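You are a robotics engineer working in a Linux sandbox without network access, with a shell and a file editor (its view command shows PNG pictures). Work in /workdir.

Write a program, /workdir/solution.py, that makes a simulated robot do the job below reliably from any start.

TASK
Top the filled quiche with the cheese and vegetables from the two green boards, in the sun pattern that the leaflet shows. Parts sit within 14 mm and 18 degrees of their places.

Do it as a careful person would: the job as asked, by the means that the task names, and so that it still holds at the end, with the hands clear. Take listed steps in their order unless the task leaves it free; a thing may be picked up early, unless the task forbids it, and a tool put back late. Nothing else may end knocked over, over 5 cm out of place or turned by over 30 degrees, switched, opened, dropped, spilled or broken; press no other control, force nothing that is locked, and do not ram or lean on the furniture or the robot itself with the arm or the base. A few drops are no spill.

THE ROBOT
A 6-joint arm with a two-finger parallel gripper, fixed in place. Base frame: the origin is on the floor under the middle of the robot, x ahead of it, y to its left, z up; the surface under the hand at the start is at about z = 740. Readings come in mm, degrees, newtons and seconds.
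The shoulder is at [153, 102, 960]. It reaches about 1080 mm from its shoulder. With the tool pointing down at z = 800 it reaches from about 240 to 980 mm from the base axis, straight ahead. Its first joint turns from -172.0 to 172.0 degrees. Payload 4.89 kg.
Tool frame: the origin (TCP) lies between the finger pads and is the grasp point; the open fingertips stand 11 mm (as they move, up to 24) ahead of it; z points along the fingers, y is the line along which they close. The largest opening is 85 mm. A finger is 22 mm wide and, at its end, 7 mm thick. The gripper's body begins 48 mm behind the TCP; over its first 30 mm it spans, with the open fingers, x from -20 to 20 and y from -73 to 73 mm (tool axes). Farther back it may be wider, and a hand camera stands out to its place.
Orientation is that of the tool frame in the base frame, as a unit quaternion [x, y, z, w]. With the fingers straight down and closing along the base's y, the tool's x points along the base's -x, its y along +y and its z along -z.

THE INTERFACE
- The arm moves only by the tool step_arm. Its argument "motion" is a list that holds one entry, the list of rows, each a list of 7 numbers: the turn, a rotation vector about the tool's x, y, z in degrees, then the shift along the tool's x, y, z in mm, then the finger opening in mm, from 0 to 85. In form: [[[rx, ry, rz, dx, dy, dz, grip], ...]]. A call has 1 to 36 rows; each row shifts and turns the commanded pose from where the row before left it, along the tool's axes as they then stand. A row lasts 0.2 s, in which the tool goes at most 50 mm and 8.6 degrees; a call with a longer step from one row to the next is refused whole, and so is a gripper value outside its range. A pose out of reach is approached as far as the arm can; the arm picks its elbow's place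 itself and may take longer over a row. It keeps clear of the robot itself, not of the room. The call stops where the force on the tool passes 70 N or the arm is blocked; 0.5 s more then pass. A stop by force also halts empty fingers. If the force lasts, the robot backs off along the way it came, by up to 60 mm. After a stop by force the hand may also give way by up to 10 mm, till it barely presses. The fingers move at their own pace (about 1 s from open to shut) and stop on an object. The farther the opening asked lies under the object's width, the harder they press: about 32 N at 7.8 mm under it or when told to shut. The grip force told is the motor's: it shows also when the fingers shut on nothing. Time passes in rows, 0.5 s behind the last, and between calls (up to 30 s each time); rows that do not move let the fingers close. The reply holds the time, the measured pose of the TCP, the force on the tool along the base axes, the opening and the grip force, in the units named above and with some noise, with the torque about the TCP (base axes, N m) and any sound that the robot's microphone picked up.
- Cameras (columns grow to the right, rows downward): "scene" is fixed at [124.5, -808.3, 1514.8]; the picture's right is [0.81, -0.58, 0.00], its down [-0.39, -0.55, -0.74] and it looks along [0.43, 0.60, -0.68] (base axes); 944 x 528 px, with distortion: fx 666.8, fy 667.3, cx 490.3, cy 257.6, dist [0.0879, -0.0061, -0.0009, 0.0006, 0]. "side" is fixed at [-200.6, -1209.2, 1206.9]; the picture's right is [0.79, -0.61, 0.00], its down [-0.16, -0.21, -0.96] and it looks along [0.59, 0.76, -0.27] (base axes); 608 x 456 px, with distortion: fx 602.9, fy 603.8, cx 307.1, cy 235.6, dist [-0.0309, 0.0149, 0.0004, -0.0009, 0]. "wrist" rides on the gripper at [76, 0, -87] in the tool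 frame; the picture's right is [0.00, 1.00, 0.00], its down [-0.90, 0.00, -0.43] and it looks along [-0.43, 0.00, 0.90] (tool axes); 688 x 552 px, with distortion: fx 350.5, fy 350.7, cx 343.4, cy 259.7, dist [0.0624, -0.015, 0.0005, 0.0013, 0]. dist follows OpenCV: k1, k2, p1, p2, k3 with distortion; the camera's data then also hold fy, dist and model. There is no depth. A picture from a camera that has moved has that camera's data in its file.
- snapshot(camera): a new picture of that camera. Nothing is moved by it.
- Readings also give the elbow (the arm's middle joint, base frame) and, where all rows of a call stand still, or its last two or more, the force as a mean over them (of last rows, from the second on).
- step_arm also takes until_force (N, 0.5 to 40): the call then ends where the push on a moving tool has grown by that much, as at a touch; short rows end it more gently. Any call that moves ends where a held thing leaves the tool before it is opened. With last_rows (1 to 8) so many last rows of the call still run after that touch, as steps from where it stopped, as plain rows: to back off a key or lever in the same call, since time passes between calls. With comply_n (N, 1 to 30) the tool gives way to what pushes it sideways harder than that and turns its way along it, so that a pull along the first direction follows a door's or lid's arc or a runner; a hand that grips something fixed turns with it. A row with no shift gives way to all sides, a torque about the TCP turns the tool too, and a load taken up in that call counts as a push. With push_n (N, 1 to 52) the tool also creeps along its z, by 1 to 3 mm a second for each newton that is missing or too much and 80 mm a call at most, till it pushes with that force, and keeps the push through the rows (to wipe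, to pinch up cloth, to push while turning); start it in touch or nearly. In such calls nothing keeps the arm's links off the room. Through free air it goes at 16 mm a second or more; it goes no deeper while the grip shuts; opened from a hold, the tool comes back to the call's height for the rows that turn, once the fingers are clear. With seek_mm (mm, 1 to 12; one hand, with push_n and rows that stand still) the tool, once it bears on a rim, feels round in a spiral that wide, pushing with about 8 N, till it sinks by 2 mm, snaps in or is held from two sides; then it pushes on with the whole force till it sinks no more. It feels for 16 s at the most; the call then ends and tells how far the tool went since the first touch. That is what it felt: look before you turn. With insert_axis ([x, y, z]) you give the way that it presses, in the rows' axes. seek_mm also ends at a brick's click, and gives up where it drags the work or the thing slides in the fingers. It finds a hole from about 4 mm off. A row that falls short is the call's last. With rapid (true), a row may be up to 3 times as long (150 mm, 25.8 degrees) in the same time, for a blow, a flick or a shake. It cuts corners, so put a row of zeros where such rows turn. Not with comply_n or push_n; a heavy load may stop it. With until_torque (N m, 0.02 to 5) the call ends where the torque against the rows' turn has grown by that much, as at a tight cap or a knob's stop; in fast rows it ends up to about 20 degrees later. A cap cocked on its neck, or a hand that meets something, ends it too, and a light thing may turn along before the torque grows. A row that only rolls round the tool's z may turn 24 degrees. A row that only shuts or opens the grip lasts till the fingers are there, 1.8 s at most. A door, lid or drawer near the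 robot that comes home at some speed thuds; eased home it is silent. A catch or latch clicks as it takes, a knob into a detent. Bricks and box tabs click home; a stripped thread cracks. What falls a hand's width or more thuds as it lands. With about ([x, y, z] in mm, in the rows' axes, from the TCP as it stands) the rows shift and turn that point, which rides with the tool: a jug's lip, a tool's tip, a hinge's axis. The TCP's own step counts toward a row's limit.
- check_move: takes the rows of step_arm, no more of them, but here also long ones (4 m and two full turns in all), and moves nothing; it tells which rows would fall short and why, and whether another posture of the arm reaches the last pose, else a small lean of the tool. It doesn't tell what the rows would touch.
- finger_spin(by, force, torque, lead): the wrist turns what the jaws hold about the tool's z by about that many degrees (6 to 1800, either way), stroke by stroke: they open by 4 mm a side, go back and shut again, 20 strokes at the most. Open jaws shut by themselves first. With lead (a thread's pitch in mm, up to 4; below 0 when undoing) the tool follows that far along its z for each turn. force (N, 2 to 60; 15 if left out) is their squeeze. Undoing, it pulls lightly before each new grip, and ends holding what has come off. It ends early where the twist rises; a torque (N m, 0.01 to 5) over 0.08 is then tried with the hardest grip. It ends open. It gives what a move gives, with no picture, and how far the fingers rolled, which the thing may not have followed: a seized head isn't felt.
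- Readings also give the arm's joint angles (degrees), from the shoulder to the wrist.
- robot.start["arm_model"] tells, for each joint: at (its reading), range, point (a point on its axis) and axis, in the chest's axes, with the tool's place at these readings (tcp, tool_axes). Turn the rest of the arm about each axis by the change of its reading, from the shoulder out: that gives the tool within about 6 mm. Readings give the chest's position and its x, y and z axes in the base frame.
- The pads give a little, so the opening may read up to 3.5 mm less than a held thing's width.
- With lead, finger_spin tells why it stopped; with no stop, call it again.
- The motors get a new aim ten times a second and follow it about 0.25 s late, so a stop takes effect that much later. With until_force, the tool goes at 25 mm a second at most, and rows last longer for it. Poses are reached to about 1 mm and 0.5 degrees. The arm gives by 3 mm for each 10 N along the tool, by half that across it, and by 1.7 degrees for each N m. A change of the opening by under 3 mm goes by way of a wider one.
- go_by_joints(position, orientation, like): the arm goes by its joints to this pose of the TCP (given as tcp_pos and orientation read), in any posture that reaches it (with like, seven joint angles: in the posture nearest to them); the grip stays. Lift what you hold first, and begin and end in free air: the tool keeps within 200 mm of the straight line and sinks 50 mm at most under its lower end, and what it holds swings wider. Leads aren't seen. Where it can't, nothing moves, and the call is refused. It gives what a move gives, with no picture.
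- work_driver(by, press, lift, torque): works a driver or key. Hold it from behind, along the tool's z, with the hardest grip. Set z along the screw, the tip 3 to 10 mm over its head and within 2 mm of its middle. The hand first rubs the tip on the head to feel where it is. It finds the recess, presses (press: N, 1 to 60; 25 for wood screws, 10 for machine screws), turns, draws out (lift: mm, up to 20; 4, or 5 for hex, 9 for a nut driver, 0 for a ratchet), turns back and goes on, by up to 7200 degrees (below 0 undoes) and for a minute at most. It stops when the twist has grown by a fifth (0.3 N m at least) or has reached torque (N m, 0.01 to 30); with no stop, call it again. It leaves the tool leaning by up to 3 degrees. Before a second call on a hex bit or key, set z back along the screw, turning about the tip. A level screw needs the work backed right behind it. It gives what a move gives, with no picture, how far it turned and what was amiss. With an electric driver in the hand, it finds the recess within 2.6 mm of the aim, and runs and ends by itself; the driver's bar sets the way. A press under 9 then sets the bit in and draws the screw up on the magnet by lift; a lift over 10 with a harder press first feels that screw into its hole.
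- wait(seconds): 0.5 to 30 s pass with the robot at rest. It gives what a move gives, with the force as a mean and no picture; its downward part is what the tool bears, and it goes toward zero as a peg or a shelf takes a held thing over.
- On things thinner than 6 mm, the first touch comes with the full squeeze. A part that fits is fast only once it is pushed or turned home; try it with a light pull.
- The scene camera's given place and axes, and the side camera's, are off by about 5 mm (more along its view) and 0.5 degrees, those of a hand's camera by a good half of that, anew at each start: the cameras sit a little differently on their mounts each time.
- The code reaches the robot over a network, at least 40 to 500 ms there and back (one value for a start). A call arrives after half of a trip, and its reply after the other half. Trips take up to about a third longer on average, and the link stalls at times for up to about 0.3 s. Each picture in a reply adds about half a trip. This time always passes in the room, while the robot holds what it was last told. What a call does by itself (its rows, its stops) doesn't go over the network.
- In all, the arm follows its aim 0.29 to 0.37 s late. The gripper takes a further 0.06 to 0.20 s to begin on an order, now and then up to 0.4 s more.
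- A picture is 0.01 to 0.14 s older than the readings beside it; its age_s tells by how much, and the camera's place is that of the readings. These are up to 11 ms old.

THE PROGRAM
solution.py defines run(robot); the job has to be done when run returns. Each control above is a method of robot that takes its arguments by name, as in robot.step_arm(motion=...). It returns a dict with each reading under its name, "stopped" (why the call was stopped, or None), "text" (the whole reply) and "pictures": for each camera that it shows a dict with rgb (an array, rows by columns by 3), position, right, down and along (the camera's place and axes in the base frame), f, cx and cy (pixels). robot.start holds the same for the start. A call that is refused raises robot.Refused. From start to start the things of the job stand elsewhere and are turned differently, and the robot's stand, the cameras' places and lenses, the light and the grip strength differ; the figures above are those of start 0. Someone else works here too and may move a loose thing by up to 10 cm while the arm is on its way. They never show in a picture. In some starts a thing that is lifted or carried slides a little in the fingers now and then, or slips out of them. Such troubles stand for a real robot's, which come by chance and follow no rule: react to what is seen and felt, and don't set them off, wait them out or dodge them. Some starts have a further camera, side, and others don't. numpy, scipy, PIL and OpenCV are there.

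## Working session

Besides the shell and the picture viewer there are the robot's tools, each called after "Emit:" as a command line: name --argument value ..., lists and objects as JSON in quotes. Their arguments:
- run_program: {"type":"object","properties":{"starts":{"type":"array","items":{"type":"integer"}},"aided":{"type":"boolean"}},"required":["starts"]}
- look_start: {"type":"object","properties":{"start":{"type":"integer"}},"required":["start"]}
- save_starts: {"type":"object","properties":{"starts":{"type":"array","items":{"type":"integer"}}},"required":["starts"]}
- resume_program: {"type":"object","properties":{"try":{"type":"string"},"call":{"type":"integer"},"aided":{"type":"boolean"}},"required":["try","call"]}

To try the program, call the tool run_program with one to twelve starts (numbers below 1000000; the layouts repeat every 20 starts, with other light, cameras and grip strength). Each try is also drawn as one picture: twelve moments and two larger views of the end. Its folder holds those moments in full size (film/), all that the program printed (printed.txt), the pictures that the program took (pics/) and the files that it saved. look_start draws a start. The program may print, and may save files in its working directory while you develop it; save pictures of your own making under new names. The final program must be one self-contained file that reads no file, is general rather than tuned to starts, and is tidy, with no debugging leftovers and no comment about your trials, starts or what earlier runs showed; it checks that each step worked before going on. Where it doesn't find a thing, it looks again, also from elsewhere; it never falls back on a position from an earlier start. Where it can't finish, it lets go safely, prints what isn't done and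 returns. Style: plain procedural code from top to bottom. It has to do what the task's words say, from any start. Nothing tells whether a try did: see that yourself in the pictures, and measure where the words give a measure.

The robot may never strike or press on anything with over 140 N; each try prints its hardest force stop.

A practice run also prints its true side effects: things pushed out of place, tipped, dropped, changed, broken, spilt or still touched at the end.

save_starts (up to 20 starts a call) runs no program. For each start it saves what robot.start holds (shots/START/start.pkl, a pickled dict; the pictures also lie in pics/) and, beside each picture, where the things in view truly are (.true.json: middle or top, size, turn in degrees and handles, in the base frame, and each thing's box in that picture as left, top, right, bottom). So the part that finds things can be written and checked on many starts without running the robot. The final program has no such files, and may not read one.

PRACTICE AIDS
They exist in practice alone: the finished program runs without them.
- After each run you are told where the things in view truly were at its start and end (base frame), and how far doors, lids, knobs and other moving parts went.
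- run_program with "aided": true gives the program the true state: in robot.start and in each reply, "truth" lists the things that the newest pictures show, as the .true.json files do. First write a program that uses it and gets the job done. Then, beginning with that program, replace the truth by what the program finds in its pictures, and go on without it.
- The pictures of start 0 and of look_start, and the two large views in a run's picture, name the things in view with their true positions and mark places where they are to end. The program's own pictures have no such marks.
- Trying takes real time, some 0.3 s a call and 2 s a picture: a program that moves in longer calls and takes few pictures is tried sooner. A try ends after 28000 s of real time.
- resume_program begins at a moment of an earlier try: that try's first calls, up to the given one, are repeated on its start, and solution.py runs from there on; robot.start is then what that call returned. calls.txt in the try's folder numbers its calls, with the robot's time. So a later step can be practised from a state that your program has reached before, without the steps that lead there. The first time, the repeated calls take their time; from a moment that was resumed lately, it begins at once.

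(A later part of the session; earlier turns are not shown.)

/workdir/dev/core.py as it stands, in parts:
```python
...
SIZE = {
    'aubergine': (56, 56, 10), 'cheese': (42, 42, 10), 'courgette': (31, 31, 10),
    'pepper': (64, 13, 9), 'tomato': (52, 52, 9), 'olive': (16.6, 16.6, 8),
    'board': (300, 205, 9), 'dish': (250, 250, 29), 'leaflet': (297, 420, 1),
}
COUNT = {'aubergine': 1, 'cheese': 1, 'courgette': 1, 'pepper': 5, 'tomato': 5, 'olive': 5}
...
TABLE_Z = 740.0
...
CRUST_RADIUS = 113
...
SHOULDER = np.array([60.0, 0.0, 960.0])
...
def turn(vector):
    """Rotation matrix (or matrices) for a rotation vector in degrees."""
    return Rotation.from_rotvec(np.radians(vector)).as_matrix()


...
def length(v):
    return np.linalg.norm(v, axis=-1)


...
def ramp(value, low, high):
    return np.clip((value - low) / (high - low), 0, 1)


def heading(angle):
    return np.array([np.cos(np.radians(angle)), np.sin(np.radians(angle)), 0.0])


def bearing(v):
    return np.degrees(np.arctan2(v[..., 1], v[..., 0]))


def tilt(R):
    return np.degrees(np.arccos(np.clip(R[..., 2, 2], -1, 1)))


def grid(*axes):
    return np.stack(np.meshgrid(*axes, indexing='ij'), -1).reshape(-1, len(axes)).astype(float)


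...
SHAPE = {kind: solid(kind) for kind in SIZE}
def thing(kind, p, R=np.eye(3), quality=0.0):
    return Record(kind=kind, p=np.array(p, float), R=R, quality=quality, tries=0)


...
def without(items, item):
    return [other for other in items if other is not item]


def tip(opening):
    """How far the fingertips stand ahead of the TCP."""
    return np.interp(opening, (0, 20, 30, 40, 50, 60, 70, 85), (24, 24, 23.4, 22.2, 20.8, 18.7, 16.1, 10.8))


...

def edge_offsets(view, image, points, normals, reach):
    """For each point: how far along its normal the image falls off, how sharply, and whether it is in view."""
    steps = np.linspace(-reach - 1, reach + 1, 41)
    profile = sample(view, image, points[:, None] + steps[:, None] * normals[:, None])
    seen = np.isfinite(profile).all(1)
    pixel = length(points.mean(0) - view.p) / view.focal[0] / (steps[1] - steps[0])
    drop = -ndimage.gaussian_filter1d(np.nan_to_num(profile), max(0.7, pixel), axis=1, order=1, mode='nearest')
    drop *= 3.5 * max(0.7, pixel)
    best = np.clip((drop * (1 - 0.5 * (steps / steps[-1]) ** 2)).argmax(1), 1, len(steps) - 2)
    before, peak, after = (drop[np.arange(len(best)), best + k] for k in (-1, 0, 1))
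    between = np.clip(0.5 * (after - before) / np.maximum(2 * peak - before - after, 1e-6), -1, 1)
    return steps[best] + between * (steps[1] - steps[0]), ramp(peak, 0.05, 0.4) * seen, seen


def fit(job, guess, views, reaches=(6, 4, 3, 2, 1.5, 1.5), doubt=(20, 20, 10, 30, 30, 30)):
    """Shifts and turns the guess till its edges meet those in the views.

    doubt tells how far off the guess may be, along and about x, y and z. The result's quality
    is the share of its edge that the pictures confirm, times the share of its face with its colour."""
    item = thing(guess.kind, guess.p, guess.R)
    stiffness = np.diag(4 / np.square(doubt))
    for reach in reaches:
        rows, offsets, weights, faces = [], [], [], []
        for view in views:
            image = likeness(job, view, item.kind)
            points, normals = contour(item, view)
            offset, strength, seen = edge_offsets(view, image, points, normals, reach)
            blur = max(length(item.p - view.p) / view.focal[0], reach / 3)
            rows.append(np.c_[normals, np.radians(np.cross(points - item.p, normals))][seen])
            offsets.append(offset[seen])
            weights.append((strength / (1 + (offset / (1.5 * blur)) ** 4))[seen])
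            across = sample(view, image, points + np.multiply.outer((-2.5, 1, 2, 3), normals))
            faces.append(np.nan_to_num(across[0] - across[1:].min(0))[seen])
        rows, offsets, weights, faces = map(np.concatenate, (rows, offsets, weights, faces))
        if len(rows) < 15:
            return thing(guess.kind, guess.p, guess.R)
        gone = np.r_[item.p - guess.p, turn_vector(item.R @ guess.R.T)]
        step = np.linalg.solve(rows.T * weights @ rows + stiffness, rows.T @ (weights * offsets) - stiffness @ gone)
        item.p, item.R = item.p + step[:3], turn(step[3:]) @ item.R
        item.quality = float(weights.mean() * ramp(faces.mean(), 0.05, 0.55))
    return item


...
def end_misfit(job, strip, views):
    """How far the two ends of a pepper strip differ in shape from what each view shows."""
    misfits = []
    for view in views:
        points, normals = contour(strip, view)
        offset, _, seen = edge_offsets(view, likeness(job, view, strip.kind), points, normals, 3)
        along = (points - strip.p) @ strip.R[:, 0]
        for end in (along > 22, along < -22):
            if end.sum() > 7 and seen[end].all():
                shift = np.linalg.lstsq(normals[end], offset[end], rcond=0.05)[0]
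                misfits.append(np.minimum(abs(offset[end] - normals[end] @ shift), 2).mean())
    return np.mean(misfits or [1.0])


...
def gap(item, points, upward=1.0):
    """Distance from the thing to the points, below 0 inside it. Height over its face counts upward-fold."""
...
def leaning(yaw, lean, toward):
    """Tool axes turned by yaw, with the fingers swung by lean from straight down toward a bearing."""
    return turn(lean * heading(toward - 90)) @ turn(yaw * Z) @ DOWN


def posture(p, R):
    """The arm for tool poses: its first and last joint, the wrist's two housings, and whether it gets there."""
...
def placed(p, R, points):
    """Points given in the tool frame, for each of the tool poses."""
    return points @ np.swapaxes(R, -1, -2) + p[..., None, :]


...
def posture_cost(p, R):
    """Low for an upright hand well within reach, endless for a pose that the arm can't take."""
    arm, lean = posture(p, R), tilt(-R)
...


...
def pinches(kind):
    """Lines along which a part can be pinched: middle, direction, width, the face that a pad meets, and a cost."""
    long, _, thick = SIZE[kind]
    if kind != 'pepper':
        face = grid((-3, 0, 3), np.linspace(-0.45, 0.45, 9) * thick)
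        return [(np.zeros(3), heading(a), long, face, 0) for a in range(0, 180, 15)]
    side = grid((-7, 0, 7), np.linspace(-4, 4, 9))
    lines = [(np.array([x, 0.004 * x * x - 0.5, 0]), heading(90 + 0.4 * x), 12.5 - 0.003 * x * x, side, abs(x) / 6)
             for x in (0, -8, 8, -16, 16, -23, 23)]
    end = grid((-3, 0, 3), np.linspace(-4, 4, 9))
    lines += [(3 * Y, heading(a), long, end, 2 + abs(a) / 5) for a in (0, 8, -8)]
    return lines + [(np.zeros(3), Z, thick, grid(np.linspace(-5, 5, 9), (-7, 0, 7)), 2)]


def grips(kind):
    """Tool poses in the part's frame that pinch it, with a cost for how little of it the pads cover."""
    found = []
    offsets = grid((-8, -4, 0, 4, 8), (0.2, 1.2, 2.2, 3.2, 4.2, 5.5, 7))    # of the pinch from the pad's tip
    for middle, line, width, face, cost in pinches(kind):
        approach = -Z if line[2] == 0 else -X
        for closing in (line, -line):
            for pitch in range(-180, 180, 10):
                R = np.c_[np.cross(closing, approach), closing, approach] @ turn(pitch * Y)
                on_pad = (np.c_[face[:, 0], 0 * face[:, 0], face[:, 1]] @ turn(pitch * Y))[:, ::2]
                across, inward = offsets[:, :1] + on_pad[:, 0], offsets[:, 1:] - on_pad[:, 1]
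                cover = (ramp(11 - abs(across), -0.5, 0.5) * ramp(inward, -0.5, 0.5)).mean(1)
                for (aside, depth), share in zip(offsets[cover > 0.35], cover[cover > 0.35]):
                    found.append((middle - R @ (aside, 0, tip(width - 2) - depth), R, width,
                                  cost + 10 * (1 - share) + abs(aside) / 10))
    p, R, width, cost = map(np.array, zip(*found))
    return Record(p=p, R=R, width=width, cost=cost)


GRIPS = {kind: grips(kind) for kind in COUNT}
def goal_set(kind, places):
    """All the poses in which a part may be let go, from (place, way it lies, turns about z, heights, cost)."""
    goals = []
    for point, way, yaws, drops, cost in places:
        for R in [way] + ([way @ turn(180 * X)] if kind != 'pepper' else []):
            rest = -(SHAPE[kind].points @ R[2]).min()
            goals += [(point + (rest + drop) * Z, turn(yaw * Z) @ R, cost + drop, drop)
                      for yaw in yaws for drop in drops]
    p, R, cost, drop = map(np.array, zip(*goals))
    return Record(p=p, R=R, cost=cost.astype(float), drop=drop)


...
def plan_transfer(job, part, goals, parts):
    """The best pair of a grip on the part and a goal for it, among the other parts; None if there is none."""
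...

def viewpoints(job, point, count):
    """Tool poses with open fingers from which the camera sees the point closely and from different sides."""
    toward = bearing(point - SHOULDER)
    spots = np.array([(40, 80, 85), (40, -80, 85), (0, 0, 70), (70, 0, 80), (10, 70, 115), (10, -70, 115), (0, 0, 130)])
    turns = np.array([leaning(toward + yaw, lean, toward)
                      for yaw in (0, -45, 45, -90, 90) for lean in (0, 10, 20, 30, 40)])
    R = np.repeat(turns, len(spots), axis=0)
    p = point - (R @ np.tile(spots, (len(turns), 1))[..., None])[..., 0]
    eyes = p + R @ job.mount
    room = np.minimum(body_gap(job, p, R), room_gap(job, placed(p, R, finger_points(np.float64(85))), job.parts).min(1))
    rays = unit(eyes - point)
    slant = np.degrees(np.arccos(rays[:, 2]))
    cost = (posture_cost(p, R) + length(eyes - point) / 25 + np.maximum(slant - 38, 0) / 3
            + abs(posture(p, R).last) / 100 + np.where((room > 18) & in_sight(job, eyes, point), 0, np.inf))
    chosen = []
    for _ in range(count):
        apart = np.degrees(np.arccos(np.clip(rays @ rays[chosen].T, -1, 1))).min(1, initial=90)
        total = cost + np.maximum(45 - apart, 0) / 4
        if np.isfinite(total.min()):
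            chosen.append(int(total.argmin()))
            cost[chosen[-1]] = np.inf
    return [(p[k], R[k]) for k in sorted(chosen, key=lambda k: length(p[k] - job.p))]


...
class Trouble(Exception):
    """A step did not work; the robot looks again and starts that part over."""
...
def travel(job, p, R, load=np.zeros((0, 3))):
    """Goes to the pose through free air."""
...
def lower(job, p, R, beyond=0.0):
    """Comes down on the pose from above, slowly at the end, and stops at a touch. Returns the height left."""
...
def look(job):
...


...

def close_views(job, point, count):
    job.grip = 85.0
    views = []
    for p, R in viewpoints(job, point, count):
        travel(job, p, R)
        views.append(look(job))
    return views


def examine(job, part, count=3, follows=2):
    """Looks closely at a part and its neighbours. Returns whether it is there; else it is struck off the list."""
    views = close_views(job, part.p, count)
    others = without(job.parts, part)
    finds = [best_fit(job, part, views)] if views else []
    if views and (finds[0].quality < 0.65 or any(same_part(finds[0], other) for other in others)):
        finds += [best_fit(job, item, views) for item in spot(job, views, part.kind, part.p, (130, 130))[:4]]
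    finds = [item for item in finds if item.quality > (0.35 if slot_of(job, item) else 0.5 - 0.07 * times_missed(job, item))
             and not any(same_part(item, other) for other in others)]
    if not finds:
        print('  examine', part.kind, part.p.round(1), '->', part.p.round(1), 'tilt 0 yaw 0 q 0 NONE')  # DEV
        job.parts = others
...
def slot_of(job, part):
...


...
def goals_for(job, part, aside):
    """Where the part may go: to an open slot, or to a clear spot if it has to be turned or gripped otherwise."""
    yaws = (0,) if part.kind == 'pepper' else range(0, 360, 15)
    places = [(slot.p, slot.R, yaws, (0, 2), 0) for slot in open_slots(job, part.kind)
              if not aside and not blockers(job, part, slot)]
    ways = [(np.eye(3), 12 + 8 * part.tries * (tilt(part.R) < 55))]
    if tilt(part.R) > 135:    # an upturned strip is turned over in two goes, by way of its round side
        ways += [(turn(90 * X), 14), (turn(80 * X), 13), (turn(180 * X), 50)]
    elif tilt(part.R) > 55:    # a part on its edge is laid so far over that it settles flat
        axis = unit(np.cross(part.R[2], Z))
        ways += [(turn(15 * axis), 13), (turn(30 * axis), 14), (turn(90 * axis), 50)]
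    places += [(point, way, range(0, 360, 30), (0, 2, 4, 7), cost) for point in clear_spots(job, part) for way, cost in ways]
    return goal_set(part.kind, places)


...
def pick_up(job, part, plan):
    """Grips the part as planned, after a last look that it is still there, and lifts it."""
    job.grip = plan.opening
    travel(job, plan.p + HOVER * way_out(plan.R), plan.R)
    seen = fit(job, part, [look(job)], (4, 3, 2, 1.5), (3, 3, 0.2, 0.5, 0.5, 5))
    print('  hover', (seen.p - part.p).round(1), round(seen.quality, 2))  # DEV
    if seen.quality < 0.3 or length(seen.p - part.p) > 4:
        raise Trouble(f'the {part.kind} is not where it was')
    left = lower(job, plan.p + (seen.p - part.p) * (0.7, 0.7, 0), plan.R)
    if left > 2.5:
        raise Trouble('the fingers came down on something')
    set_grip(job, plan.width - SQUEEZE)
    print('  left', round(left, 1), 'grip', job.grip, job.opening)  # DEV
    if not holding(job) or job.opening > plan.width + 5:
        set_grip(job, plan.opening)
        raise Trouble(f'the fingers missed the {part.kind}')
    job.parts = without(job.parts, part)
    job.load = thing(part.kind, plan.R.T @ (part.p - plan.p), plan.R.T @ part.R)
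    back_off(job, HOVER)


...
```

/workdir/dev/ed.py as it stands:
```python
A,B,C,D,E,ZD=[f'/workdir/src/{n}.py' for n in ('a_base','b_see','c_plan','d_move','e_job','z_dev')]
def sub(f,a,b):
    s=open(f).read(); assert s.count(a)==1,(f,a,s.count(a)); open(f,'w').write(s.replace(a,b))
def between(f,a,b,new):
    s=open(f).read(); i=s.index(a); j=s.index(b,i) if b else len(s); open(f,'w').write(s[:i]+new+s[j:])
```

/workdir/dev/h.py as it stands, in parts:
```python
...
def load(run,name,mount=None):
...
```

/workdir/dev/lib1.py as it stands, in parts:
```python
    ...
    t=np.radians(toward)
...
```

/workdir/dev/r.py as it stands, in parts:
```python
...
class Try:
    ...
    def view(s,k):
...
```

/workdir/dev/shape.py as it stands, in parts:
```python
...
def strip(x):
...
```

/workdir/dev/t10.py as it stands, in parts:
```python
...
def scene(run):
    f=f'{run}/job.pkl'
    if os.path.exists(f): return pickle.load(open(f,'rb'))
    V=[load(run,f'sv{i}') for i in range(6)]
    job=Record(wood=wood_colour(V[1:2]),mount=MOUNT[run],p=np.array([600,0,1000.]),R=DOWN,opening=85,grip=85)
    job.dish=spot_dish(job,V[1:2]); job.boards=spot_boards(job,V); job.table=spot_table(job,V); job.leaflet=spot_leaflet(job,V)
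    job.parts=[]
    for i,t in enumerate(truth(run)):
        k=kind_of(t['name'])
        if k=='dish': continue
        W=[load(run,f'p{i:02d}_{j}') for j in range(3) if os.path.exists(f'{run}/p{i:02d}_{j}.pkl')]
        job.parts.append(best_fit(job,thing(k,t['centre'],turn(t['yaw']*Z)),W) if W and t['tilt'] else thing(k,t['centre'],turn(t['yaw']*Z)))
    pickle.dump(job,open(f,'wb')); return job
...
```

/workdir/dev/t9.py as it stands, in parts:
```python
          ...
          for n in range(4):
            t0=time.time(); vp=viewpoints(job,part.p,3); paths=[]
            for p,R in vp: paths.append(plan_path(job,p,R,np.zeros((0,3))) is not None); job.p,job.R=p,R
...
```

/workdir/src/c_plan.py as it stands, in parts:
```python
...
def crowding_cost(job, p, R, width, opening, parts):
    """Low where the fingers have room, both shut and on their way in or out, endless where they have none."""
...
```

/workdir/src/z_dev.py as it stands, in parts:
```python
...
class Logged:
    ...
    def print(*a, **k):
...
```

```bash
cd /workdir/dev; cat > t21.py <<'E'
from h import *
import pickle
rng = np.random.default_rng(0)
for i in range(7):
    p = np.array([700, -300, 860.]) + rng.uniform(-40, 40, 3); R = leaning(rng.uniform(-40, 40), 45 * (i % 2), 180)
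    a=posture(p,R); print(i,p.round(),a.first.round(),a.last.round(),a.spare.round(), (a.housings-SHOULDER).round().tolist())
d=pickle.load(open(glob.glob('/workdir/shots/*/start.pkl')[0],'rb')); print(d['arm_model']); print({k:v for k,v in d.items() if k not in('pictures','arm_model','text')})
E
python t21.py; tail -30 ../runs/013_start29/calls.txt | cut -c1-250; grep -n "def arm" -A32 lib1.py
```

```text
0 [ 711. -318.  823.] -37.0 2.0 172.0 [[563.0, -253.0, 105.0], [491.0, -366.0, 105.0]]
1 [ 725. -267.  869.] -26.0 -38.0 6.0 [[763.0, -230.0, 153.0], [710.0, -354.0, 146.0]]
2 [ 703. -265.  885.] -33.0 6.0 168.0 [[552.0, -204.0, 167.0], [486.0, -322.0, 167.0]]
3 [ 729. -337.  878.] -30.0 3.0 -22.0 [[768.0, -295.0, 161.0], [707.0, -415.0, 155.0]]
4 [ 729. -297.  844.] -34.0 -28.0 146.0 [[578.0, -234.0, 126.0], [511.0, -351.0, 126.0]]
5 [ 662. -330.  874.] -32.0 -36.0 44.0 [[702.0, -285.0, 156.0], [637.0, -403.0, 149.0]]
6 [ 709. -309.  900.] -36.0 -75.0 99.0 [[560.0, -244.0, 182.0], [489.0, -358.0, 182.0]]
{'at': [-30.47, -1.53, 0.0, 108.85, 107.33, 90.01, -30.49], 'range': [[-170.0, 170.0], [-95.0, 112.0], [0.0, 0.0], [2.0, 164.0], [-66.0, 273.0], [-170.0, 170.0], [-175.0, 175.0]], 'point': [[60.0, 0.0, 0.0], [130.0, 118.9, 0.0], [130.0, 118.9, 0.0], [53.8, 11.8, 424.8], [376.3, -178.0, 308.1], [440.7, -68.5, 308.1], [526.9, -119.2, 208.1]], 'axis': [[0.0, 0.0, 1.0], [0.5071, 0.8619, 0.0], [0.0, 0.0, 0.0], [0.5071, 0.8619, 0.0], [-0.5071, -0.8619, 0.0], [-0.8619, 0.5071, -0.0002], [0.0001, -0.0002, -1.0]], 'slides': [False, False, False, False, False, False, False], 'tcp': [526.9, -119.3, 66.1], 'tool_axes': [[-1.0, -0.0004, -0.0001], [-0.0004, 1.0, -0.0002], [0.0001, -0.0002, -1.0]]}
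{'stopped': None, 'clock': 0.0, 'tcp_pos': [527.0, -119.0, 1026.2], 'orientation': [0.0, 1.0, 0.0, 0.0], 'force': [0.3, 0.0, 0.3], 'ft_torque': [0.01, 0.03, 0.0], 'opening': 85.2, 'finger_force': 0.1, 'joint angles': [-30.5, -1.5, 0.0, 108.9, 107.3, 90.0, -30.5], 'elbow': [52.5, 13.5, 1386.4], 'chest position': [-0.1, 0.1, 959.9], 'chest axes': [[1.0, 0.0004, 0.0], [-0.0004, 1.0, 0.0], [0.0, 0.0, 1.0]]}
20 26.6 s step_arm
21 27.4 s step_arm
22 29.5 s step_arm
23 31.7 s step_arm
24 32.6 s step_arm
25 33.4 s step_arm
26 34.3 s step_arm
27 35.1 s step_arm
28 36.0 s step_arm
29 37.9 s step_arm
30 39.6 s step_arm
31 40.4 s step_arm
32 41.3 s step_arm
33 42.1 s step_arm
34 43.0 s step_arm
35 43.8 s step_arm
36 45.9 s step_arm
37 47.5 s step_arm
38 48.4 s step_arm
39 49.2 s step_arm
40 50.0 s step_arm
41 50.9 s step_arm
42 51.8 s step_arm
43 53.8 s step_arm
44 55.5 s step_arm
45 56.3 s step_arm
46 57.2 s step_arm
47 58.1 s step_arm
48 58.9 s step_arm
49 59.8 s step_arm
4:def arm(p,R):
5-    w=p-242*R[:,2]-np.array([60,0,960.])
6-    j1=np.arctan2(w[1],w[0])-np.arcsin(134/np.hypot(w[0],w[1]))
7-    n=np.array([-np.sin(j1),np.cos(j1),0])
8-    a=np.cross(R[:,2],n); a/=np.linalg.norm(a)
9-    w1=w-100*a-134*n
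10-    return np.linalg.norm(w1), np.degrees(j1), np.degrees(np.arctan2(-a@R[:,1],-a@R[:,0]))
11-def still(robot,n=1,g=85):
12-    S.r=robot.step_arm(motion=[[[0,0,0,0,0,0,g]]*n])
13-def gos(robot,p,R,g=85):
14-    p0,R0=pose(S.r)
15-    rows=rows_to(p0,R0,np.array(p,float),R,g,45)+[[0,0,0,0,0,0,g]]*2
16-    for i in range(0,len(rows),36): S.r=robot.step_arm(motion=[rows[i:i+36]])
17-    e=np.linalg.norm(pose(S.r)[0]-p)
18-    if e>2.5 or S.r['stopped']: print('MISS',e,p,arm(np.array(p),R),S.r['stopped'],S.r['joint angles'])
```

```bash
cd /workdir/dev; cat > p1.py <<'E'
from ed import *
sub(A,"return Record(kind=kind, p=np.array(p, float), R=R, quality=quality, tries=0)","return Record(kind=kind, p=np.array(p, float), R=R, quality=quality, shown=0.0, tries=0)")
sub(B,'''def edge_offsets(''','''def behind_dish(job, eye, points):
    """Which of the points, lying low beside the dish, its wall hides from the eye."""
    radius, _, height = np.array(SIZE['dish']) / (2, 2, 1)
    hidden = False
    for z, reach in ((TABLE_Z + height, radius + 1.5), (TABLE_Z + height / 2, radius - 2)):
        share = (z - points[..., 2:]) / (eye[..., 2:] - points[..., 2:])
        crossing = points + share * (eye - points) - job.dish.p
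        hidden = hidden | (share[..., 0] > 0) & (length(crossing[..., :2]) < reach)
    return hidden & (length((points - job.dish.p)[..., :2]) > CRUST_RADIUS + 4)


def edge_offsets(''')
sub(B,'''    is the share of its edge that the pictures confirm, times the share of its face with its colour."""''','''    is the share of its visible edge that the pictures confirm, times the share of its face with its colour."""''')
sub(B,'''            blur = max(length(item.p - view.p)''','''            if item.kind in COUNT:
                seen &= ~behind_dish(job, view.p, points)
            shown.append(seen.mean())
            blur = max(length(item.p - view.p)''')
sub(B,"rows, offsets, weights, faces = [], [], [], []","rows, offsets, weights, faces, shown = [], [], [], [], []")
sub(B,'''        item.quality = float(weights.mean() * ramp(faces.mean(), 0.05, 0.55))
''','''        item.quality = float(weights.mean() * ramp(faces.mean(), 0.05, 0.55))
        item.shown = float(max(shown))
''')
sub(B,'''        along = (points - strip.p) @ strip.R[:, 0]
''','''        seen &= ~behind_dish(job, view.p, points)
        along = (points - strip.p) @ strip.R[:, 0]
''')
# viewpoints
sub(C,'''def viewpoints(job, point, count):
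    """Tool poses with open fingers from which the camera sees the point closely and from different sides."""
    toward = bearing(point - SHOULDER)
''','''def viewpoints(job, part, count):
    """Tool poses with open fingers from which the camera sees the part closely and from different sides."""
    point = part.p
    toward = bearing(point - SHOULDER)
''')
sub(C,'''    cost = (posture_cost(p, R) + length(eyes - point) / 25 + np.maximum(slant - 38, 0) / 3
''','''    hidden = behind_dish(job, eyes[:, None], placed(point, part.R, SHAPE[part.kind].rim) - 3 * Z).mean(1)
    cost = (posture_cost(p, R) + length(eyes - point) / 25 + np.maximum(slant - 38, 0) / 3 + 15 * hidden
''')
between(E,'def close_views(','def examine(','')
sub(E,'''    views = close_views(job, part.p, count)
''','''    job.grip, views = 85.0, []
    for p, R in viewpoints(job, part, count):
        travel(job, p, R)
        views.append(look(job))
''')
sub(E,'''    if seen.quality < 0.3 or length(seen.p - part.p) > 4:
        raise Trouble(f'the {part.kind} is not where it was')
    left = lower(job, plan.p + (seen.p - part.p) * (0.7, 0.7, 0), plan.R)
''','''    shift = (seen.p - part.p) * (seen.shown > 0.4)
    if seen.shown > 0.4 and (seen.quality < 0.3 or length(shift) > 4):
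        raise Trouble(f'the {part.kind} is not where it was')
    left = lower(job, plan.p + shift * (0.7, 0.7, 0), plan.R)
''')
sub(E,"round(seen.quality, 2))  # DEV\n    shift","round(seen.shown, 2), round(seen.quality, 2))  # DEV\n    shift")
# grips
sub(C,'''    end = grid((-3, 0, 3), np.linspace(-4, 4, 9))
    lines += [(3 * Y, heading(a), long, end, 2 + abs(a) / 5) for a in (0, 8, -8)]
''','''    for angle, spread, cost in ((8, 2, 2), (0, 5.5, 4), (-8, 9, 6)):    # the first goes through the outermost corners
        lines.append((3 * Y, heading(angle), long, grid((-spread, spread), np.linspace(-3.5, 3.5, 8)), cost))
''')
sub(C,'''                for (aside, depth), share in zip(offsets[cover > 0.35], cover[cover > 0.35]):
                    found.append((middle - R @ (aside, 0, tip(width - 2) - depth), R, width,
                                  cost + 10 * (1 - share) + abs(aside) / 10))
''','''                for (aside, depth), share in zip(offsets[cover > 0.45], cover[cover > 0.45]):
                    found.append((middle - R @ (aside, 0, tip(width - 2) - depth), R, width,
                                  cost + 10 * (1 - share) + 30 * max(0.75 - share, 0) + abs(aside) / 10))
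''')
E
python p1.py; sed -i 's/viewpoints(job,part.p,3)/viewpoints(job,part,3)/' t9.py; grep -n "close_views\|viewpoints" ../src/*.py *.py | grep -v core.py | cut -c1-120
```

```text
../src/c_plan.py:203:def viewpoints(job, part, count):
../src/e_job.py:99:    for p, R in viewpoints(job, part, count):
p1.py:29:# viewpoints
p1.py:30:sub(C,'''def viewpoints(job, point, count):
p1.py:33:''','''def viewpoints(job, part, count):
p1.py:42:between(E,'def close_views(','def examine(','')
p1.py:43:sub(E,'''    views = close_views(job, part.p, count)
p1.py:45:    for p, R in viewpoints(job, part, count):
t9.py:9:            t0=time.time(); vp=viewpoints(job,part,3); paths=[]
```

```bash
cd /workdir/dev; cat > p2.py <<'E'
from ed import *
sub(C,"zip(offsets[cover > 0.45], cover[cover > 0.45])","zip(offsets[cover > 0.55], cover[cover > 0.55])")
sub(C,"turn(yaw * Z) @ R, cost + drop, drop)","turn(yaw * Z) @ R, cost + 1.5 * drop ** 0.5, drop)")
sub(E,'''    if tilt(part.R) > 135:    # an upturned strip is turned over in two goes, by way of its round side
        ways += [(turn(90 * X), 14), (turn(80 * X), 13), (turn(180 * X), 50)]
''','''    on_board = min(gap(board, part.p - 8 * Z) for board in job.boards) < 0 and gap(job.dish, part.p) > 40
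    if tilt(part.R) > 135:    # an upturned strip is turned over on a board in two goes, by way of its round side
        ways += [(turn(90 * X), 14), (turn(80 * X), 13), (turn(180 * X), 50 if on_board else 0)]
''')
sub(E,"(turn(90 * axis), 50)]","(turn(90 * axis), 50 if on_board else 20)]")
sub(E,"(0, 2, 4, 7), cost)","(0, 2, 4, 7, 9), cost)")
E
python p2.py; cat > t22.py <<'E'
from t10 import *
job=scene('/workdir/runs/006_start28')
part=min([p for p in job.parts if p.kind=='pepper'],key=lambda p:length(p.p-job.dish.p))
job.parts=[p for p in job.parts]
def show(plan):
    o=GRIPS['pepper']; 
    hp=part.R.T@(plan.p-part.p); k=np.argmin(length(o.p-hp)+np.abs(o.R-part.R.T@plan.R).sum((1,2)))
    print(f'  {part.p.round()} tilt {tilt(part.R):.0f} cost {plan.cost:.1f} gripcost {o.cost[k]:.1f} head {bearing(o.R[k][:,1]):.0f} w {plan.width:.0f} open {plan.opening:.0f} lean {tilt(-plan.R):.0f} j6 {posture(plan.p,plan.R).last:.0f} -> {(plan.place.part_p).round()} tilt {tilt(plan.place.part_R):.0f} lean {tilt(-plan.place.R):.0f} cost {plan.place.cost:.1f} drop {plan.place.drop}')
for P,yaw in (((731.9,-234.5,744.5),-3),((743,-231,744.5),-8)):
  part.p=np.array(P); part.R=turn(yaw*Z)@turn(180*X)
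  if (part.R[:,1]@(job.dish.p-part.p))>0: part.R=turn((yaw+180)*Z)@turn(180*X)
  print(job.dish.p, [length(v[0]-part.p).round() for v in viewpoints(job,part,3)])
  for n in range(5):
    t=time.time(); plan=plan_transfer(job,part,goals_for(job,part,False),without(job.parts,part)); 
    if not plan: print('NONE'); break
    show(plan)
    part.p,part.R=plan.place.part_p,plan.place.part_R
    if tilt(part.R)<40: part.R=turn(bearing(part.R[:,0])*Z); part.p[2]=min(part.p[2],753.5) if length((part.p-job.dish.p)[:2])>125 else part.p[2]
    elif tilt(part.R)<100: part.R=turn(bearing(part.R[:,0])*Z)@turn(90*X)
    if slot_of(job,part): break
E
python t22.py; python t9.py
```

```text
[ 757.34523959 -105.65480746  754.50169564] [np.float64(70.0), np.float64(123.0), np.float64(106.0)]
/workdir/runs/004_start1Traceback (most recent call last):
  File "/workdir/dev/t22.py", line 14, in <module>
    t=time.time(); plan=plan_transfer(job,part,goals_for(job,part,False),without(job.parts,part));
                                               ~~~~~~~~~^^^^^^^^^^^^^^^^
  File "/workdir/dev/core.py", line 998, in goals_for
    ways = [(np.eye(3), 12 + 8 * part.tries * (tilt(part.R) < 55))]
                                 ^^^^^^^^^^
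AttributeError: 'types.SimpleNamespace' object has no attribute 'tries'
Traceback (most recent call last):
  File "/workdir/dev/t9.py", line 11, in <module>
    t1=time.time(); plan=plan_transfer(job,part,goals_for(job,part,False),[o for o in job.parts if o is not part]); t2=time.time()
                                                ~~~~~~~~~^^^^^^^^^^^^^^^^
  File "/workdir/dev/core.py", line 998, in goals_for
    ways = [(np.eye(3), 12 + 8 * part.tries * (tilt(part.R) < 55))]
                                 ^^^^^^^^^^
AttributeError: 'types.SimpleNamespace' object has no attribute 'tries'
```

```bash
cd /workdir/dev; python - <<'E'
from ed import *
sub('/workdir/dev/t10.py',"    if os.path.exists(f): return pickle.load(open(f,'rb'))","""    if os.path.exists(f):
        job=pickle.load(open(f,'rb'))
        job.parts=[thing(p.kind,p.p,p.R,p.quality) for p in job.parts]
        return job""")
E
python t22.py; python t9.py
```

```text
[ 757.34523959 -105.65480746  754.50169564] [np.float64(70.0), np.float64(123.0), np.float64(106.0)]
  [ 732. -234.  744.] tilt 180 cost 3.7 gripcost 3.4 head 8 w 64 open 82 lean 0 j6 70 -> [ 685. -311.  754.] tilt 180 lean 0 cost 0.1 drop 0
  [ 685. -311.  754.] tilt 180 cost 51.8 gripcost 1.4 head 90 w 12 open 30 lean 0 j6 82 -> [ 725. -311.  753.] tilt 180 lean 0 cost 50.1 drop 0
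  [ 725. -311.  753.] tilt 180 cost 48.1 gripcost 10.8 head 8 w 64 open 82 lean 50 j6 -64 -> [ 685. -311.  756.] tilt 90 lean 41 cost 30.8 drop 9
  [ 685. -311.  756.] tilt 90 cost 27.5 gripcost 5.6 head 0 w 64 open 82 lean 40 j6 -5 -> [ 725. -311.  755.] tilt 30 lean 20 cost 17.8 drop 4
  [ 725. -311.  754.] tilt 0 cost 1.8 gripcost 1.4 head -90 w 12 open 30 lean 0 j6 84 -> [ 687. -106.  767.] tilt 0 lean 0 cost 0.1 drop 0
[ 757.34523959 -105.65480746  754.50169564] [np.float64(70.0), np.float64(123.0), np.float64(123.0)]
  [ 743. -231.  744.] tilt 180 cost 12.0 gripcost 5.4 head 0 w 64 open 82 lean 0 j6 68 -> [ 745. -311.  753.] tilt 180 lean 0 cost 0.1 drop 0
  [ 745. -311.  753.] tilt 180 cost 51.8 gripcost 1.4 head 90 w 12 open 30 lean 0 j6 85 -> [ 705. -311.  754.] tilt 180 lean 0 cost 50.1 drop 0
  [ 705. -311.  754.] tilt 180 cost 48.1 gripcost 10.8 head 8 w 64 open 82 lean 50 j6 -65 -> [ 745. -311.  756.] tilt 90 lean 41 cost 30.8 drop 9
  [ 745. -311.  756.] tilt 90 cost 27.7 gripcost 6.0 head 0 w 64 open 82 lean 30 j6 -3 -> [ 705. -311.  755.] tilt 30 lean 30 cost 19.8 drop 7
  [ 705. -311.  754.] tilt 0 cost 1.8 gripcost 1.4 head -90 w 12 open 30 lean 0 j6 83 -> [ 687. -106.  767.] tilt 0 lean 0 cost 0.1 drop 0
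/workdir/runs/004_start1
  NONE pepper [ 492. -442.  747.] 90.0
  tomato [582. 277. 751.] tilt 12 cost 3.2 w 52 open 70 lean 12 -> [ 24. -73.  12.] tilt 0 lean 0 cost 2.3 drop 2 ..... 0.1 4.0
  olive [ 853. -545.  744.] tilt 0 cost 9.1 w 17 open 35 lean 20 -> [77.  0. 21.] tilt 0 lean 20 cost 0.8 drop 0 ..... 0.1 0.3
/workdir/runs/004_start18
  pepper [ 716. -342.  754.] tilt 180 cost 37.7 w 64 open 82 lean 60 -> [ -60. -251.    1.] tilt 90 lean 31 cost 20.8 drop 9 ..... 0.0 2.1
  pepper [ 716. -302.  756.] tilt 90 cost 27.5 w 64 open 82 lean 40 -> [ -80. -211.    1.] tilt 30 lean 20 cost 17.8 drop 4 ..... 0.0 2.0
  tomato [952. 441. 744.] tilt 0 cost 12.1 w 52 open 70 lean 20 -> [76.  0. 12.] tilt 0 lean 20 cost 0.8 drop 0 ..... 0.1 0.2
  olive [ 595. -342.  749.] tilt 90 cost 22.3 w 17 open 35 lean 30 -> [-120. -291.    1.] tilt 30 lean 30 cost 18.9 drop 4 ..... 0.0 3.7
/workdir/runs/004_start9
  pepper [ 948. -339.  744.] tilt 0 cost 19.6 w 64 open 82 lean 20 -> [  21. -231.   -1.] tilt 0 lean 20 cost 12.8 drop 0 ..... 0.1 0.4
  pepper [ 686. -332.  753.] tilt 180 cost 36.8 w 64 open 82 lean 60 -> [   1. -331.    1.] tilt 90 lean 31 cost 20.8 drop 9 ..... 0.0 1.6
  pepper [ 726. -332.  756.] tilt 90 cost 27.7 w 64 open 82 lean 30 -> [  21. -291.    1.] tilt 30 lean 30 cost 19.8 drop 7 ..... 0.0 1.7
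  tomato [610. 398. 749.] tilt 9 cost 3.0 w 52 open 70 lean 9 -> [-62. -45.  12.] tilt 0 lean 0 cost 2.3 drop 2 ..... 0.0 3.6
  tomato [973. 360. 744.] tilt 0 cost 9.9 w 52 open 70 lean 20 -> [76.  0. 12.] tilt 0 lean 20 cost 0.8 drop 0 ..... 0.1 0.2
/workdir/runs/006_start20
  tomato [462. 275. 754.] tilt 19 cost 4.5 w 52 open 70 lean 19 -> [-62. -45.  12.] tilt 0 lean 0 cost 3.5 drop 2 ..... 0.1 4.0
/workdir/runs/006_start22
  tomato [511. 135. 753.] tilt 0 cost 4.5 w 52 open 70 lean 10 -> [76.  0. 12.] tilt 0 lean 10 cost 2.4 drop 2 ..... 0.1 3.2
/workdir/runs/006_start23
/workdir/runs/006_start24
  courgette [1016. -305.  745.] tilt 0 cost 11.5 w 31 open 49 lean 30 -> [ 0.  0. 33.] tilt 0 lean 30 cost 1.9 drop 0 ..... 0.1 0.6
  tomato [610. 187. 753.] tilt 0 cost 3.1 w 52 open 70 lean 0 -> [-62.  45.  12.] tilt 0 lean 0 cost 2.2 drop 2 ..... 0.0 3.0
/workdir/runs/006_start25
  cheese [ 969. -354.  745.] tilt 0 cost 8.8 w 42 open 60 lean 20 -> [ 0.  0. 23.] tilt 0 lean 20 cost 2.2 drop 0 ..... 0.1 0.6
  pepper [ 749. -432.  750.] tilt 15 cost 6.2 w 12 open 30 lean 15 -> [-70.   0.  12.] tilt 0 lean 0 cost 0.0 drop 0 ..... 0.0 0.4
  pepper [ 817. -441.  744.] tilt 0 cost 16.6 w 64 open 82 lean 0 -> [ -42. -339.   -1.] tilt 0 lean 0 cost 12.1 drop 0 ..... 0.1 0.6
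/workdir/runs/006_start26
  cheese [ 965. -447.  745.] tilt 0 cost 11.5 w 42 open 60 lean 30 -> [ 0.  0. 23.] tilt 0 lean 30 cost 1.9 drop 0 ..... 0.1 0.3
  NONE pepper [ 858. -574.  744.] 0.0
/workdir/runs/006_start27
  NONE pepper [1023. -428.  744.] 0.0
  pepper [ 843. -570.  744.] tilt 0 cost 11.3 w 12 open 30 lean 10 -> [57. 41. 12.] tilt 0 lean 10 cost 0.3 drop 0 ..... 0.1 0.1
/workdir/runs/006_start28
  pepper [ 996. -381.  744.] tilt 0 cost 26.4 w 64 open 82 lean 30 -> [ -12. -206.   -1.] tilt 0 lean 30 cost 14.6 drop 0 ..... 0.1 0.1
  NONE pepper [ 901. -588.  744.] 0.0
  tomato [525. 210. 749.] tilt 11 cost 2.8 w 52 open 70 lean 11 -> [-62.  45.  12.] tilt 0 lean 0 cost 2.2 drop 2 ..... 0.1 3.6
  olive [ 826. -522.  744.] tilt 0 cost 6.9 w 17 open 35 lean 10 -> [ 24. -73.  21.] tilt 0 lean 10 cost 0.3 drop 0 ..... 0.1 1.6
/workdir/runs/006_start30
  tomato [616. 384. 750.] tilt 11 cost 3.3 w 52 open 70 lean 11 -> [76.  0. 12.] tilt 0 lean 0 cost 2.2 drop 2 ..... 0.1 4.2
/workdir/runs/006_start31
  olive [ 507. -525.  750.] tilt 40 cost 6.3 w 17 open 35 lean 40 -> [ 24. -73.  21.] tilt 0 lean 0 cost 0.0 drop 0 ..... 0.1 2.1
```

```bash
cd /workdir/dev; sed -i 's/offsets\[cover > 0.55\], cover\[cover > 0.55\]/offsets[cover > 0.35], cover[cover > 0.35]/' ../src/c_plan.py; cat > t23.py <<'E'
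from t10 import *
def show(job,part,plan):
    o=GRIPS[part.kind]; 
    hp=part.R.T@(plan.p-part.p); k=np.argmin(length(o.p-hp)+np.abs(o.R-part.R.T@plan.R).sum((1,2)))
    print(f'  {part.p.round()} yaw {bearing(part.R[:,0]):.0f} tilt {tilt(part.R):.0f} cost {plan.cost:.1f} gripcost {o.cost[k]:.1f} head {bearing(o.R[k][:,1]):.0f} w {plan.width:.0f} open {plan.opening:.0f} lean {tilt(-plan.R):.0f} j6 {posture(plan.p,plan.R).last:.0f} spare {posture(plan.p,plan.R).spare:.0f} crowd {crowding_cost(job,plan.p[None],plan.R[None],np.array([plan.width]),np.array([plan.opening]),without(job.parts,part))[0]:.1f} -> {(plan.place.part_p).round()} tilt {tilt(plan.place.part_R):.0f} lean {tilt(-plan.place.R):.0f} cost {plan.place.cost:.1f} drop {plan.place.drop}')
if __name__=='__main__':
  for run,P in (('004_start1',(492,-442)),('006_start26',(858,-574)),('006_start27',(1023,-428)),('006_start28',(901,-588)),('006_start28',(996,-381)),('004_start9',(948,-339)),('004_start18',(716,-342))):
    job=scene('/workdir/runs/'+run); part=min(job.parts,key=lambda p:length(p.p[:2]-P))
    print(run,[(o.kind,round(gap(o,part.p))) for o in job.parts+job.boards+[job.leaflet] if gap(o,part.p)<50 and o is not part])
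    plan=plan_transfer(job,part,goals_for(job,part,False),without(job.parts,part))
    show(job,part,plan) if plan else print('NONE')
E
python t23.py
```

```text
004_start1 [('board', 13)]
  [ 492. -442.  747.] yaw 97 tilt 90 cost 37.2 gripcost 17.3 head 180 w 64 open 82 lean 50 j6 98 spare 76 crowd 0.2 -> [ 555. -430.  756.] tilt 30 lean 10 cost 14.2 drop 0
006_start26 []
  [ 858. -574.  744.] yaw -54 tilt 0 cost 15.9 gripcost 14.2 head 90 w 12 open 30 lean 20 j6 11 spare 16 crowd 0.0 -> [ 783. -138.  767.] tilt 0 lean 20 cost 0.9 drop 0
006_start27 []
NONE
006_start28 []
  [ 901. -588.  744.] yaw -44 tilt 0 cost 25.3 gripcost 18.4 head 90 w 12 open 30 lean 30 j6 1 spare 5 crowd 2.4 -> [ 814. -147.  767.] tilt 0 lean 30 cost 2.6 drop 0
006_start28 []
  [ 996. -381.  744.] yaw 39 tilt 0 cost 26.4 gripcost 5.5 head 8 w 64 open 82 lean 30 j6 13 spare 14 crowd 4.4 -> [ 745. -311.  753.] tilt 0 lean 30 cost 14.6 drop 0
004_start9 []
  [ 948. -339.  744.] yaw -124 tilt 0 cost 16.9 gripcost 14.3 head -172 w 64 open 82 lean 10 j6 -3 spare 4 crowd 0.0 -> [703. -67. 767.] tilt 0 lean 10 cost 2.4 drop 2
004_start18 [('board', 5)]
  [ 736. -318.  754.] yaw 170 tilt 0 cost 1.9 gripcost 1.9 head -120 w 42 open 60 lean 0 j6 4 spare 170 crowd 0.0 -> [776. -51. 778.] tilt 0 lean 0 cost 0.0 drop 0
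```

```bash
cd /workdir; grep -n "^plan.*w 64" -A22 runs/012_start27/log.txt | grep -v TRUTH | cut -c1-200 | head -40;  grep -h "^plan.*w 64" runs/01[0-2]*/log.txt | cut -c1-150
```

```text
264:plan pepper cost 31.6 w 64 open 82 lean 50 j6 -171 -> [ 665. -391.  754.] tilt 0 lean 50 cost 17.2 drop 0
265-    [167 step t=262.8 tcp=[1012.4, -427.0, 793.2] F=[0.9, 0.3, 0.4] op=82.1 ff=0.3 rows=36 g=82.0 uf=None  ]
266-    [168 step t=264.4 tcp=[1016.8, -422.8, 791.8] F=[-0.3, 0.5, 0.2] op=82.1 ff=0.0 rows=4 g=82.0 uf=None  ]
267-    [169 snap]
269-  hover [-0.   0.4  0. ] 0.92
270-    [170 step t=265.8 tcp=[1019.7, -423.9, 791.9] F=[-0.5, 0.3, 0.7] op=82.1 ff=0.0 rows=1 g=82.0 uf=None  ]
271-    [171 step t=267.6 tcp=[1019.7, -423.4, 768.6] F=[0.1, 0.7, 0.6] op=82.1 ff=0.0 rows=5 g=82.0 uf=4  ]
272-    [172 step t=269.4 tcp=[1018.4, -422.9, 761.7] F=[-0.5, 0.4, -0.1] op=82.1 ff=0.0 rows=5 g=82.0 uf=3  ]
273-    [173 step t=271.3 tcp=[1018.4, -422.9, 761.8] F=[0.4, -0.8, 0.0] op=61.6 ff=9.2 rows=2 g=58.0 uf=None  ]
274-  left -0.0 grip 58.0 61.6
275-    [174 step t=272.7 tcp=[1018.3, -423.5, 790.8] F=[-0.2, -0.1, 0.6] op=61.6 ff=8.9 rows=3 g=58.0 uf=None  ]
276-    [175 step t=280.9 tcp=[725.2, -399.9, 799.6] F=[-0.7, 0.0, 0.0] op=61.6 ff=9.3 rows=36 g=58.0 uf=None  ]
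277-    [176 step t=283.1 tcp=[667.6, -394.9, 801.1] F=[0.1, 0.2, 0.2] op=61.6 ff=9.4 rows=7 g=58.0 uf=None  ]
278-    [177 snap]
280-  in hand [ 1.2 -0.4  1.2] [0. 2. 1.] 0.9 61.6 dish [743.5 -93.9 754.5] 0.93
281-    [178 step t=284.8 tcp=[664.3, -397.5, 799.9] F=[0.9, 0.1, -0.3] op=61.6 ff=9.1 rows=4 g=58.0 uf=None  ]
282-    [179 snap]
284-  in hand [-0.   0.  -0.1] [0. 2. 0.] 0.92 61.6 dish [743.5 -93.9 754.5] 0.93
285-    [180 step t=286.0 tcp=[663.9, -397.8, 799.8] F=[0.7, -0.3, -0.5] op=61.6 ff=9.4 rows=1 g=58.0 uf=None  ]
286-    [181 step t=287.8 tcp=[664.2, -398.2, 779.2] F=[-0.3, 0.2, -0.8] op=61.6 ff=9.3 rows=5 g=58.0 uf=4  ]
plan pepper cost 28.2 w 64 open 82 lean 50 j6 98 -> [ 557. -431.  756.] tilt 30 lean 10 cost 14.2 drop 0
plan pepper cost 48.3 w 64 open 71 lean 50 j6 46 -> [ 755. -258.  756.] tilt 90 lean 40 cost 24.3 drop 7
plan pepper cost 23.2 w 64 open 82 lean 30 j6 1 -> [ 714. -278.  755.] tilt 30 lean 30 cost 15.9 drop 0
plan pepper cost 35.2 w 64 open 82 lean 60 j6 47 -> [ 715. -301.  756.] tilt 90 lean 30 cost 17.9 drop 2
plan pepper cost 23.2 w 64 open 82 lean 30 j6 -4 -> [ 694. -279.  755.] tilt 30 lean 30 cost 15.9 drop 0
plan pepper cost 31.6 w 64 open 82 lean 50 j6 -171 -> [ 665. -391.  754.] tilt 0 lean 50 cost 17.2 drop 0
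plan pepper cost 41.3 w 64 open 82 lean 52 j6 43 -> [ 745. -310.  756.] tilt 90 lean 31 cost 23.3 drop 7
plan pepper cost 28.9 w 64 open 82 lean 10 j6 -123 -> [ 724. -330.  756.] tilt 30 lean 50 cost 19.2 drop 0
plan pepper cost 29.0 w 64 open 82 lean 10 j6 -123 -> [ 684. -310.  755.] tilt 30 lean 50 cost 19.2 drop 0
plan pepper cost 56.6 w 64 open 82 lean 0 j6 68 -> [ 743. -309.  753.] tilt 180 lean 0 cost 50.1 drop 0
plan pepper cost 55.9 w 64 open 82 lean 0 j6 67 -> [ 744. -309.  753.] tilt 180 lean 0 cost 50.1 drop 0
plan pepper cost 55.9 w 64 open 82 lean 0 j6 67 -> [ 724. -309.  753.] tilt 180 lean 0 cost 50.1 drop 0
plan pepper cost 18.5 w 64 open 82 lean 10 j6 5 -> [ 745. -212.  753.] tilt 0 lean 10 cost 12.2 drop 0
plan pepper cost 35.0 w 64 open 82 lean 50 j6 11 -> [ 625. -292.  756.] tilt 90 lean 40 cost 21.4 drop 4
plan pepper cost 36.1 w 64 open 82 lean 53 j6 43 -> [ 625. -292.  756.] tilt 90 lean 30 cost 17.9 drop 2
plan pepper cost 42.3 w 64 open 82 lean 60 j6 31 -> [ 626. -288.  756.] tilt 90 lean 31 cost 23.3 drop 7
plan pepper cost 22.9 w 64 open 82 lean 50 j6 -2 -> [ 647. -247.  755.] tilt 30 lean 10 cost 14.5 drop 0
plan pepper cost 24.7 w 64 open 82 lean 30 j6 -54 -> [ 774. -200.  753.] tilt 0 lean 30 cost 13.9 drop 0
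plan pepper cost 35.6 w 64 open 82 lean 50 j6 163 -> [ 775. -180.  756.] tilt 90 lean 40 cost 21.5 drop 4
plan pepper cost 23.2 w 64 open 82 lean 30 j6 2 -> [ 773. -239.  755.] tilt 30 lean 30 cost 15.9 drop 0
plan pepper cost 14.0 w 64 open 82 lean 10 j6 -19 -> [645.  21. 767.] tilt 0 lean 10 cost 6.6 drop 2
plan pepper cost 34.4 w 64 open 82 lean 60 j6 47 -> [ 715. -301.  756.] tilt 90 lean 30 cost 17.9 drop 2
plan pepper cost 23.2 w 64 open 82 lean 30 j6 -4 -> [ 755. -280.  755.] tilt 30 lean 30 cost 15.9 drop 0
```

```bash
cd /workdir/dev; cat > p3.py <<'E'
from ed import *
between(C,'def pinches(','GRIPS = ','''def pinches(kind):
    """Ways to pinch a part: middle, direction, width, the face that a pad meets, cost, and cost of a bare face."""
    long, _, thick = SIZE[kind]
    if kind != 'pepper':
        face = grid((-3, 0, 3), np.linspace(-0.45, 0.45, 9) * thick)
        return [(np.zeros(3), heading(a), long, face, 0, 10) for a in range(0, 180, 15)]
    side = grid((-7, 0, 7), np.linspace(-4, 4, 9))
    ways = [(np.array([x, 0.004 * x * x - 0.5, 0]), heading(90 + 0.4 * x), 12.5 - 0.003 * x * x, side, abs(x) / 6, 10)
            for x in (0, -8, 8, -16, 16, -23, 23)]
    for angle, touch, cost in ((8, -1, 1), (0, 2.5, 2), (-8, 5.5, 4)):    # end to end, best by the outermost corners
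        end = grid(touch + np.array([-2, 0, 2]), np.linspace(-3.5, 3.5, 8))
        ways.append((3 * Y, heading(angle), long - 1, end, cost, 24))
    return ways + [(np.zeros(3), Z, thick, grid(np.linspace(-5, 5, 9), (-7, 0, 7)), 2, 10)]


def grips(kind):
    """Tool poses in the part's frame that pinch it, with a cost for how little of it the pads cover."""
    found = []
    offsets = grid((-8, -4, 0, 4, 8), (0.2, 1.2, 2.2, 3.2, 4.2, 5.5, 7))    # of the pinch from the pad's tip
    for middle, line, width, face, cost, bare in pinches(kind):
        approach = -Z if line[2] == 0 else -X
        faces = np.array([np.c_[side * face[:, 0], 0 * face[:, 0], face[:, 1]] for side in (1, -1)])
        for closing in (line, -line):
            for pitch in range(-180, 180, 10):
                R = np.c_[np.cross(closing, approach), closing, approach] @ turn(pitch * Y)
                on_pads = faces @ turn(pitch * Y)
                across = offsets[:, :1, None] + on_pads[..., 0]
                inward = offsets[:, 1:, None] - on_pads[..., 2]
                cover = (ramp(11 - abs(across), -0.5, 0.5) * ramp(inward, -0.5, 0.5)).mean(2).min(1)
                for (aside, depth), share in zip(offsets[cover > 0.35], cover[cover > 0.35]):
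                    found.append((middle - R @ (aside, 0, tip(width - 2) - depth), R, width,
                                  cost + bare * (1 - share) + abs(aside) / 10))
    p, R, width, cost = map(np.array, zip(*found))
    return Record(p=p, R=R, width=width, cost=cost)


''')
E
python p3.py; sed -i 's/(716,-342)/(716,-345)/; s/part=min(job.parts,/part=min([p for p in job.parts if p.kind=="pepper"],/' t23.py; python t23.py; python t22.py
```

```text
004_start1 [('board', 13)]
  [ 492. -442.  747.] yaw 97 tilt 90 cost 36.7 gripcost 10.4 head 0 w 63 open 81 lean 0 j6 -66 spare 108 crowd 4.0 -> [ 555. -430.  756.] tilt 90 lean 0 cost 22.1 drop 2
006_start26 []
  [ 858. -574.  744.] yaw -54 tilt 0 cost 7.4 gripcost 5.7 head 90 w 12 open 30 lean 20 j6 11 spare 16 crowd 0.0 -> [ 783. -138.  767.] tilt 0 lean 20 cost 0.9 drop 0
006_start27 []
NONE
006_start28 []
  [ 901. -588.  744.] yaw -44 tilt 0 cost 14.0 gripcost 7.1 head 90 w 12 open 30 lean 30 j6 1 spare 5 crowd 2.4 -> [ 814. -147.  767.] tilt 0 lean 30 cost 2.6 drop 0
006_start28 []
  [ 996. -381.  744.] yaw 39 tilt 0 cost 23.8 gripcost 11.0 head -99 w 11 open 29 lean 40 j6 116 spare 8 crowd 3.9 -> [ 687. -106.  767.] tilt 0 lean 40 cost 5.3 drop 0
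004_start9 []
  [ 948. -339.  744.] yaw -124 tilt 0 cost 16.3 gripcost 13.7 head -172 w 63 open 81 lean 10 j6 -3 spare 4 crowd 0.0 -> [703. -67. 767.] tilt 0 lean 10 cost 2.4 drop 2
004_start18 [('board', 40)]
  [ 771. -464.  744.] yaw 28 tilt 180 cost 2.8 gripcost 2.6 head -90 w 12 open 30 lean 0 j6 -70 spare 72 crowd 0.0 -> [ 676. -362.  754.] tilt 180 lean 0 cost 0.0 drop 0
[ 757.34523959 -105.65480746  754.50169564] [np.float64(70.0), np.float64(123.0), np.float64(106.0)]
  [ 732. -234.  744.] tilt 180 cost 4.1 gripcost 3.8 head 8 w 63 open 81 lean 0 j6 70 -> [ 685. -311.  754.] tilt 180 lean 0 cost 0.1 drop 0
  [ 685. -311.  754.] tilt 180 cost 44.9 gripcost 12.5 head 0 w 63 open 81 lean 40 j6 -5 -> [ 725. -311.  756.] tilt 90 lean 50 cost 28.1 drop 9
  [ 725. -311.  756.] tilt 90 cost 24.9 gripcost 3.2 head 0 w 63 open 81 lean 30 j6 -4 -> [ 685. -311.  755.] tilt 30 lean 30 cost 19.8 drop 7
  [ 685. -311.  754.] tilt 0 cost 1.8 gripcost 1.4 head -90 w 12 open 30 lean 0 j6 82 -> [ 687. -106.  767.] tilt 0 lean 0 cost 0.1 drop 0
[ 757.34523959 -105.65480746  754.50169564] [np.float64(70.0), np.float64(123.0), np.float64(123.0)]
  [ 743. -231.  744.] tilt 180 cost 11.5 gripcost 2.4 head 0 w 63 open 81 lean 0 j6 68 -> [ 745. -311.  753.] tilt 180 lean 0 cost 2.1 drop 2
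  [ 745. -311.  753.] tilt 180 cost 51.8 gripcost 1.4 head 90 w 12 open 30 lean 0 j6 85 -> [ 705. -311.  754.] tilt 180 lean 0 cost 50.1 drop 0
  [ 705. -311.  754.] tilt 180 cost 42.7 gripcost 13.5 head 0 w 63 open 81 lean 50 j6 -76 -> [ 745. -311.  756.] tilt 90 lean 40 cost 21.3 drop 7
  [ 745. -311.  756.] tilt 90 cost 24.9 gripcost 3.2 head 0 w 63 open 81 lean 30 j6 -3 -> [ 705. -311.  755.] tilt 30 lean 30 cost 19.8 drop 7
  [ 705. -311.  754.] tilt 0 cost 1.8 gripcost 1.4 head -90 w 12 open 30 lean 0 j6 83 -> [ 687. -106.  767.] tilt 0 lean 0 cost 0.1 drop 0
```

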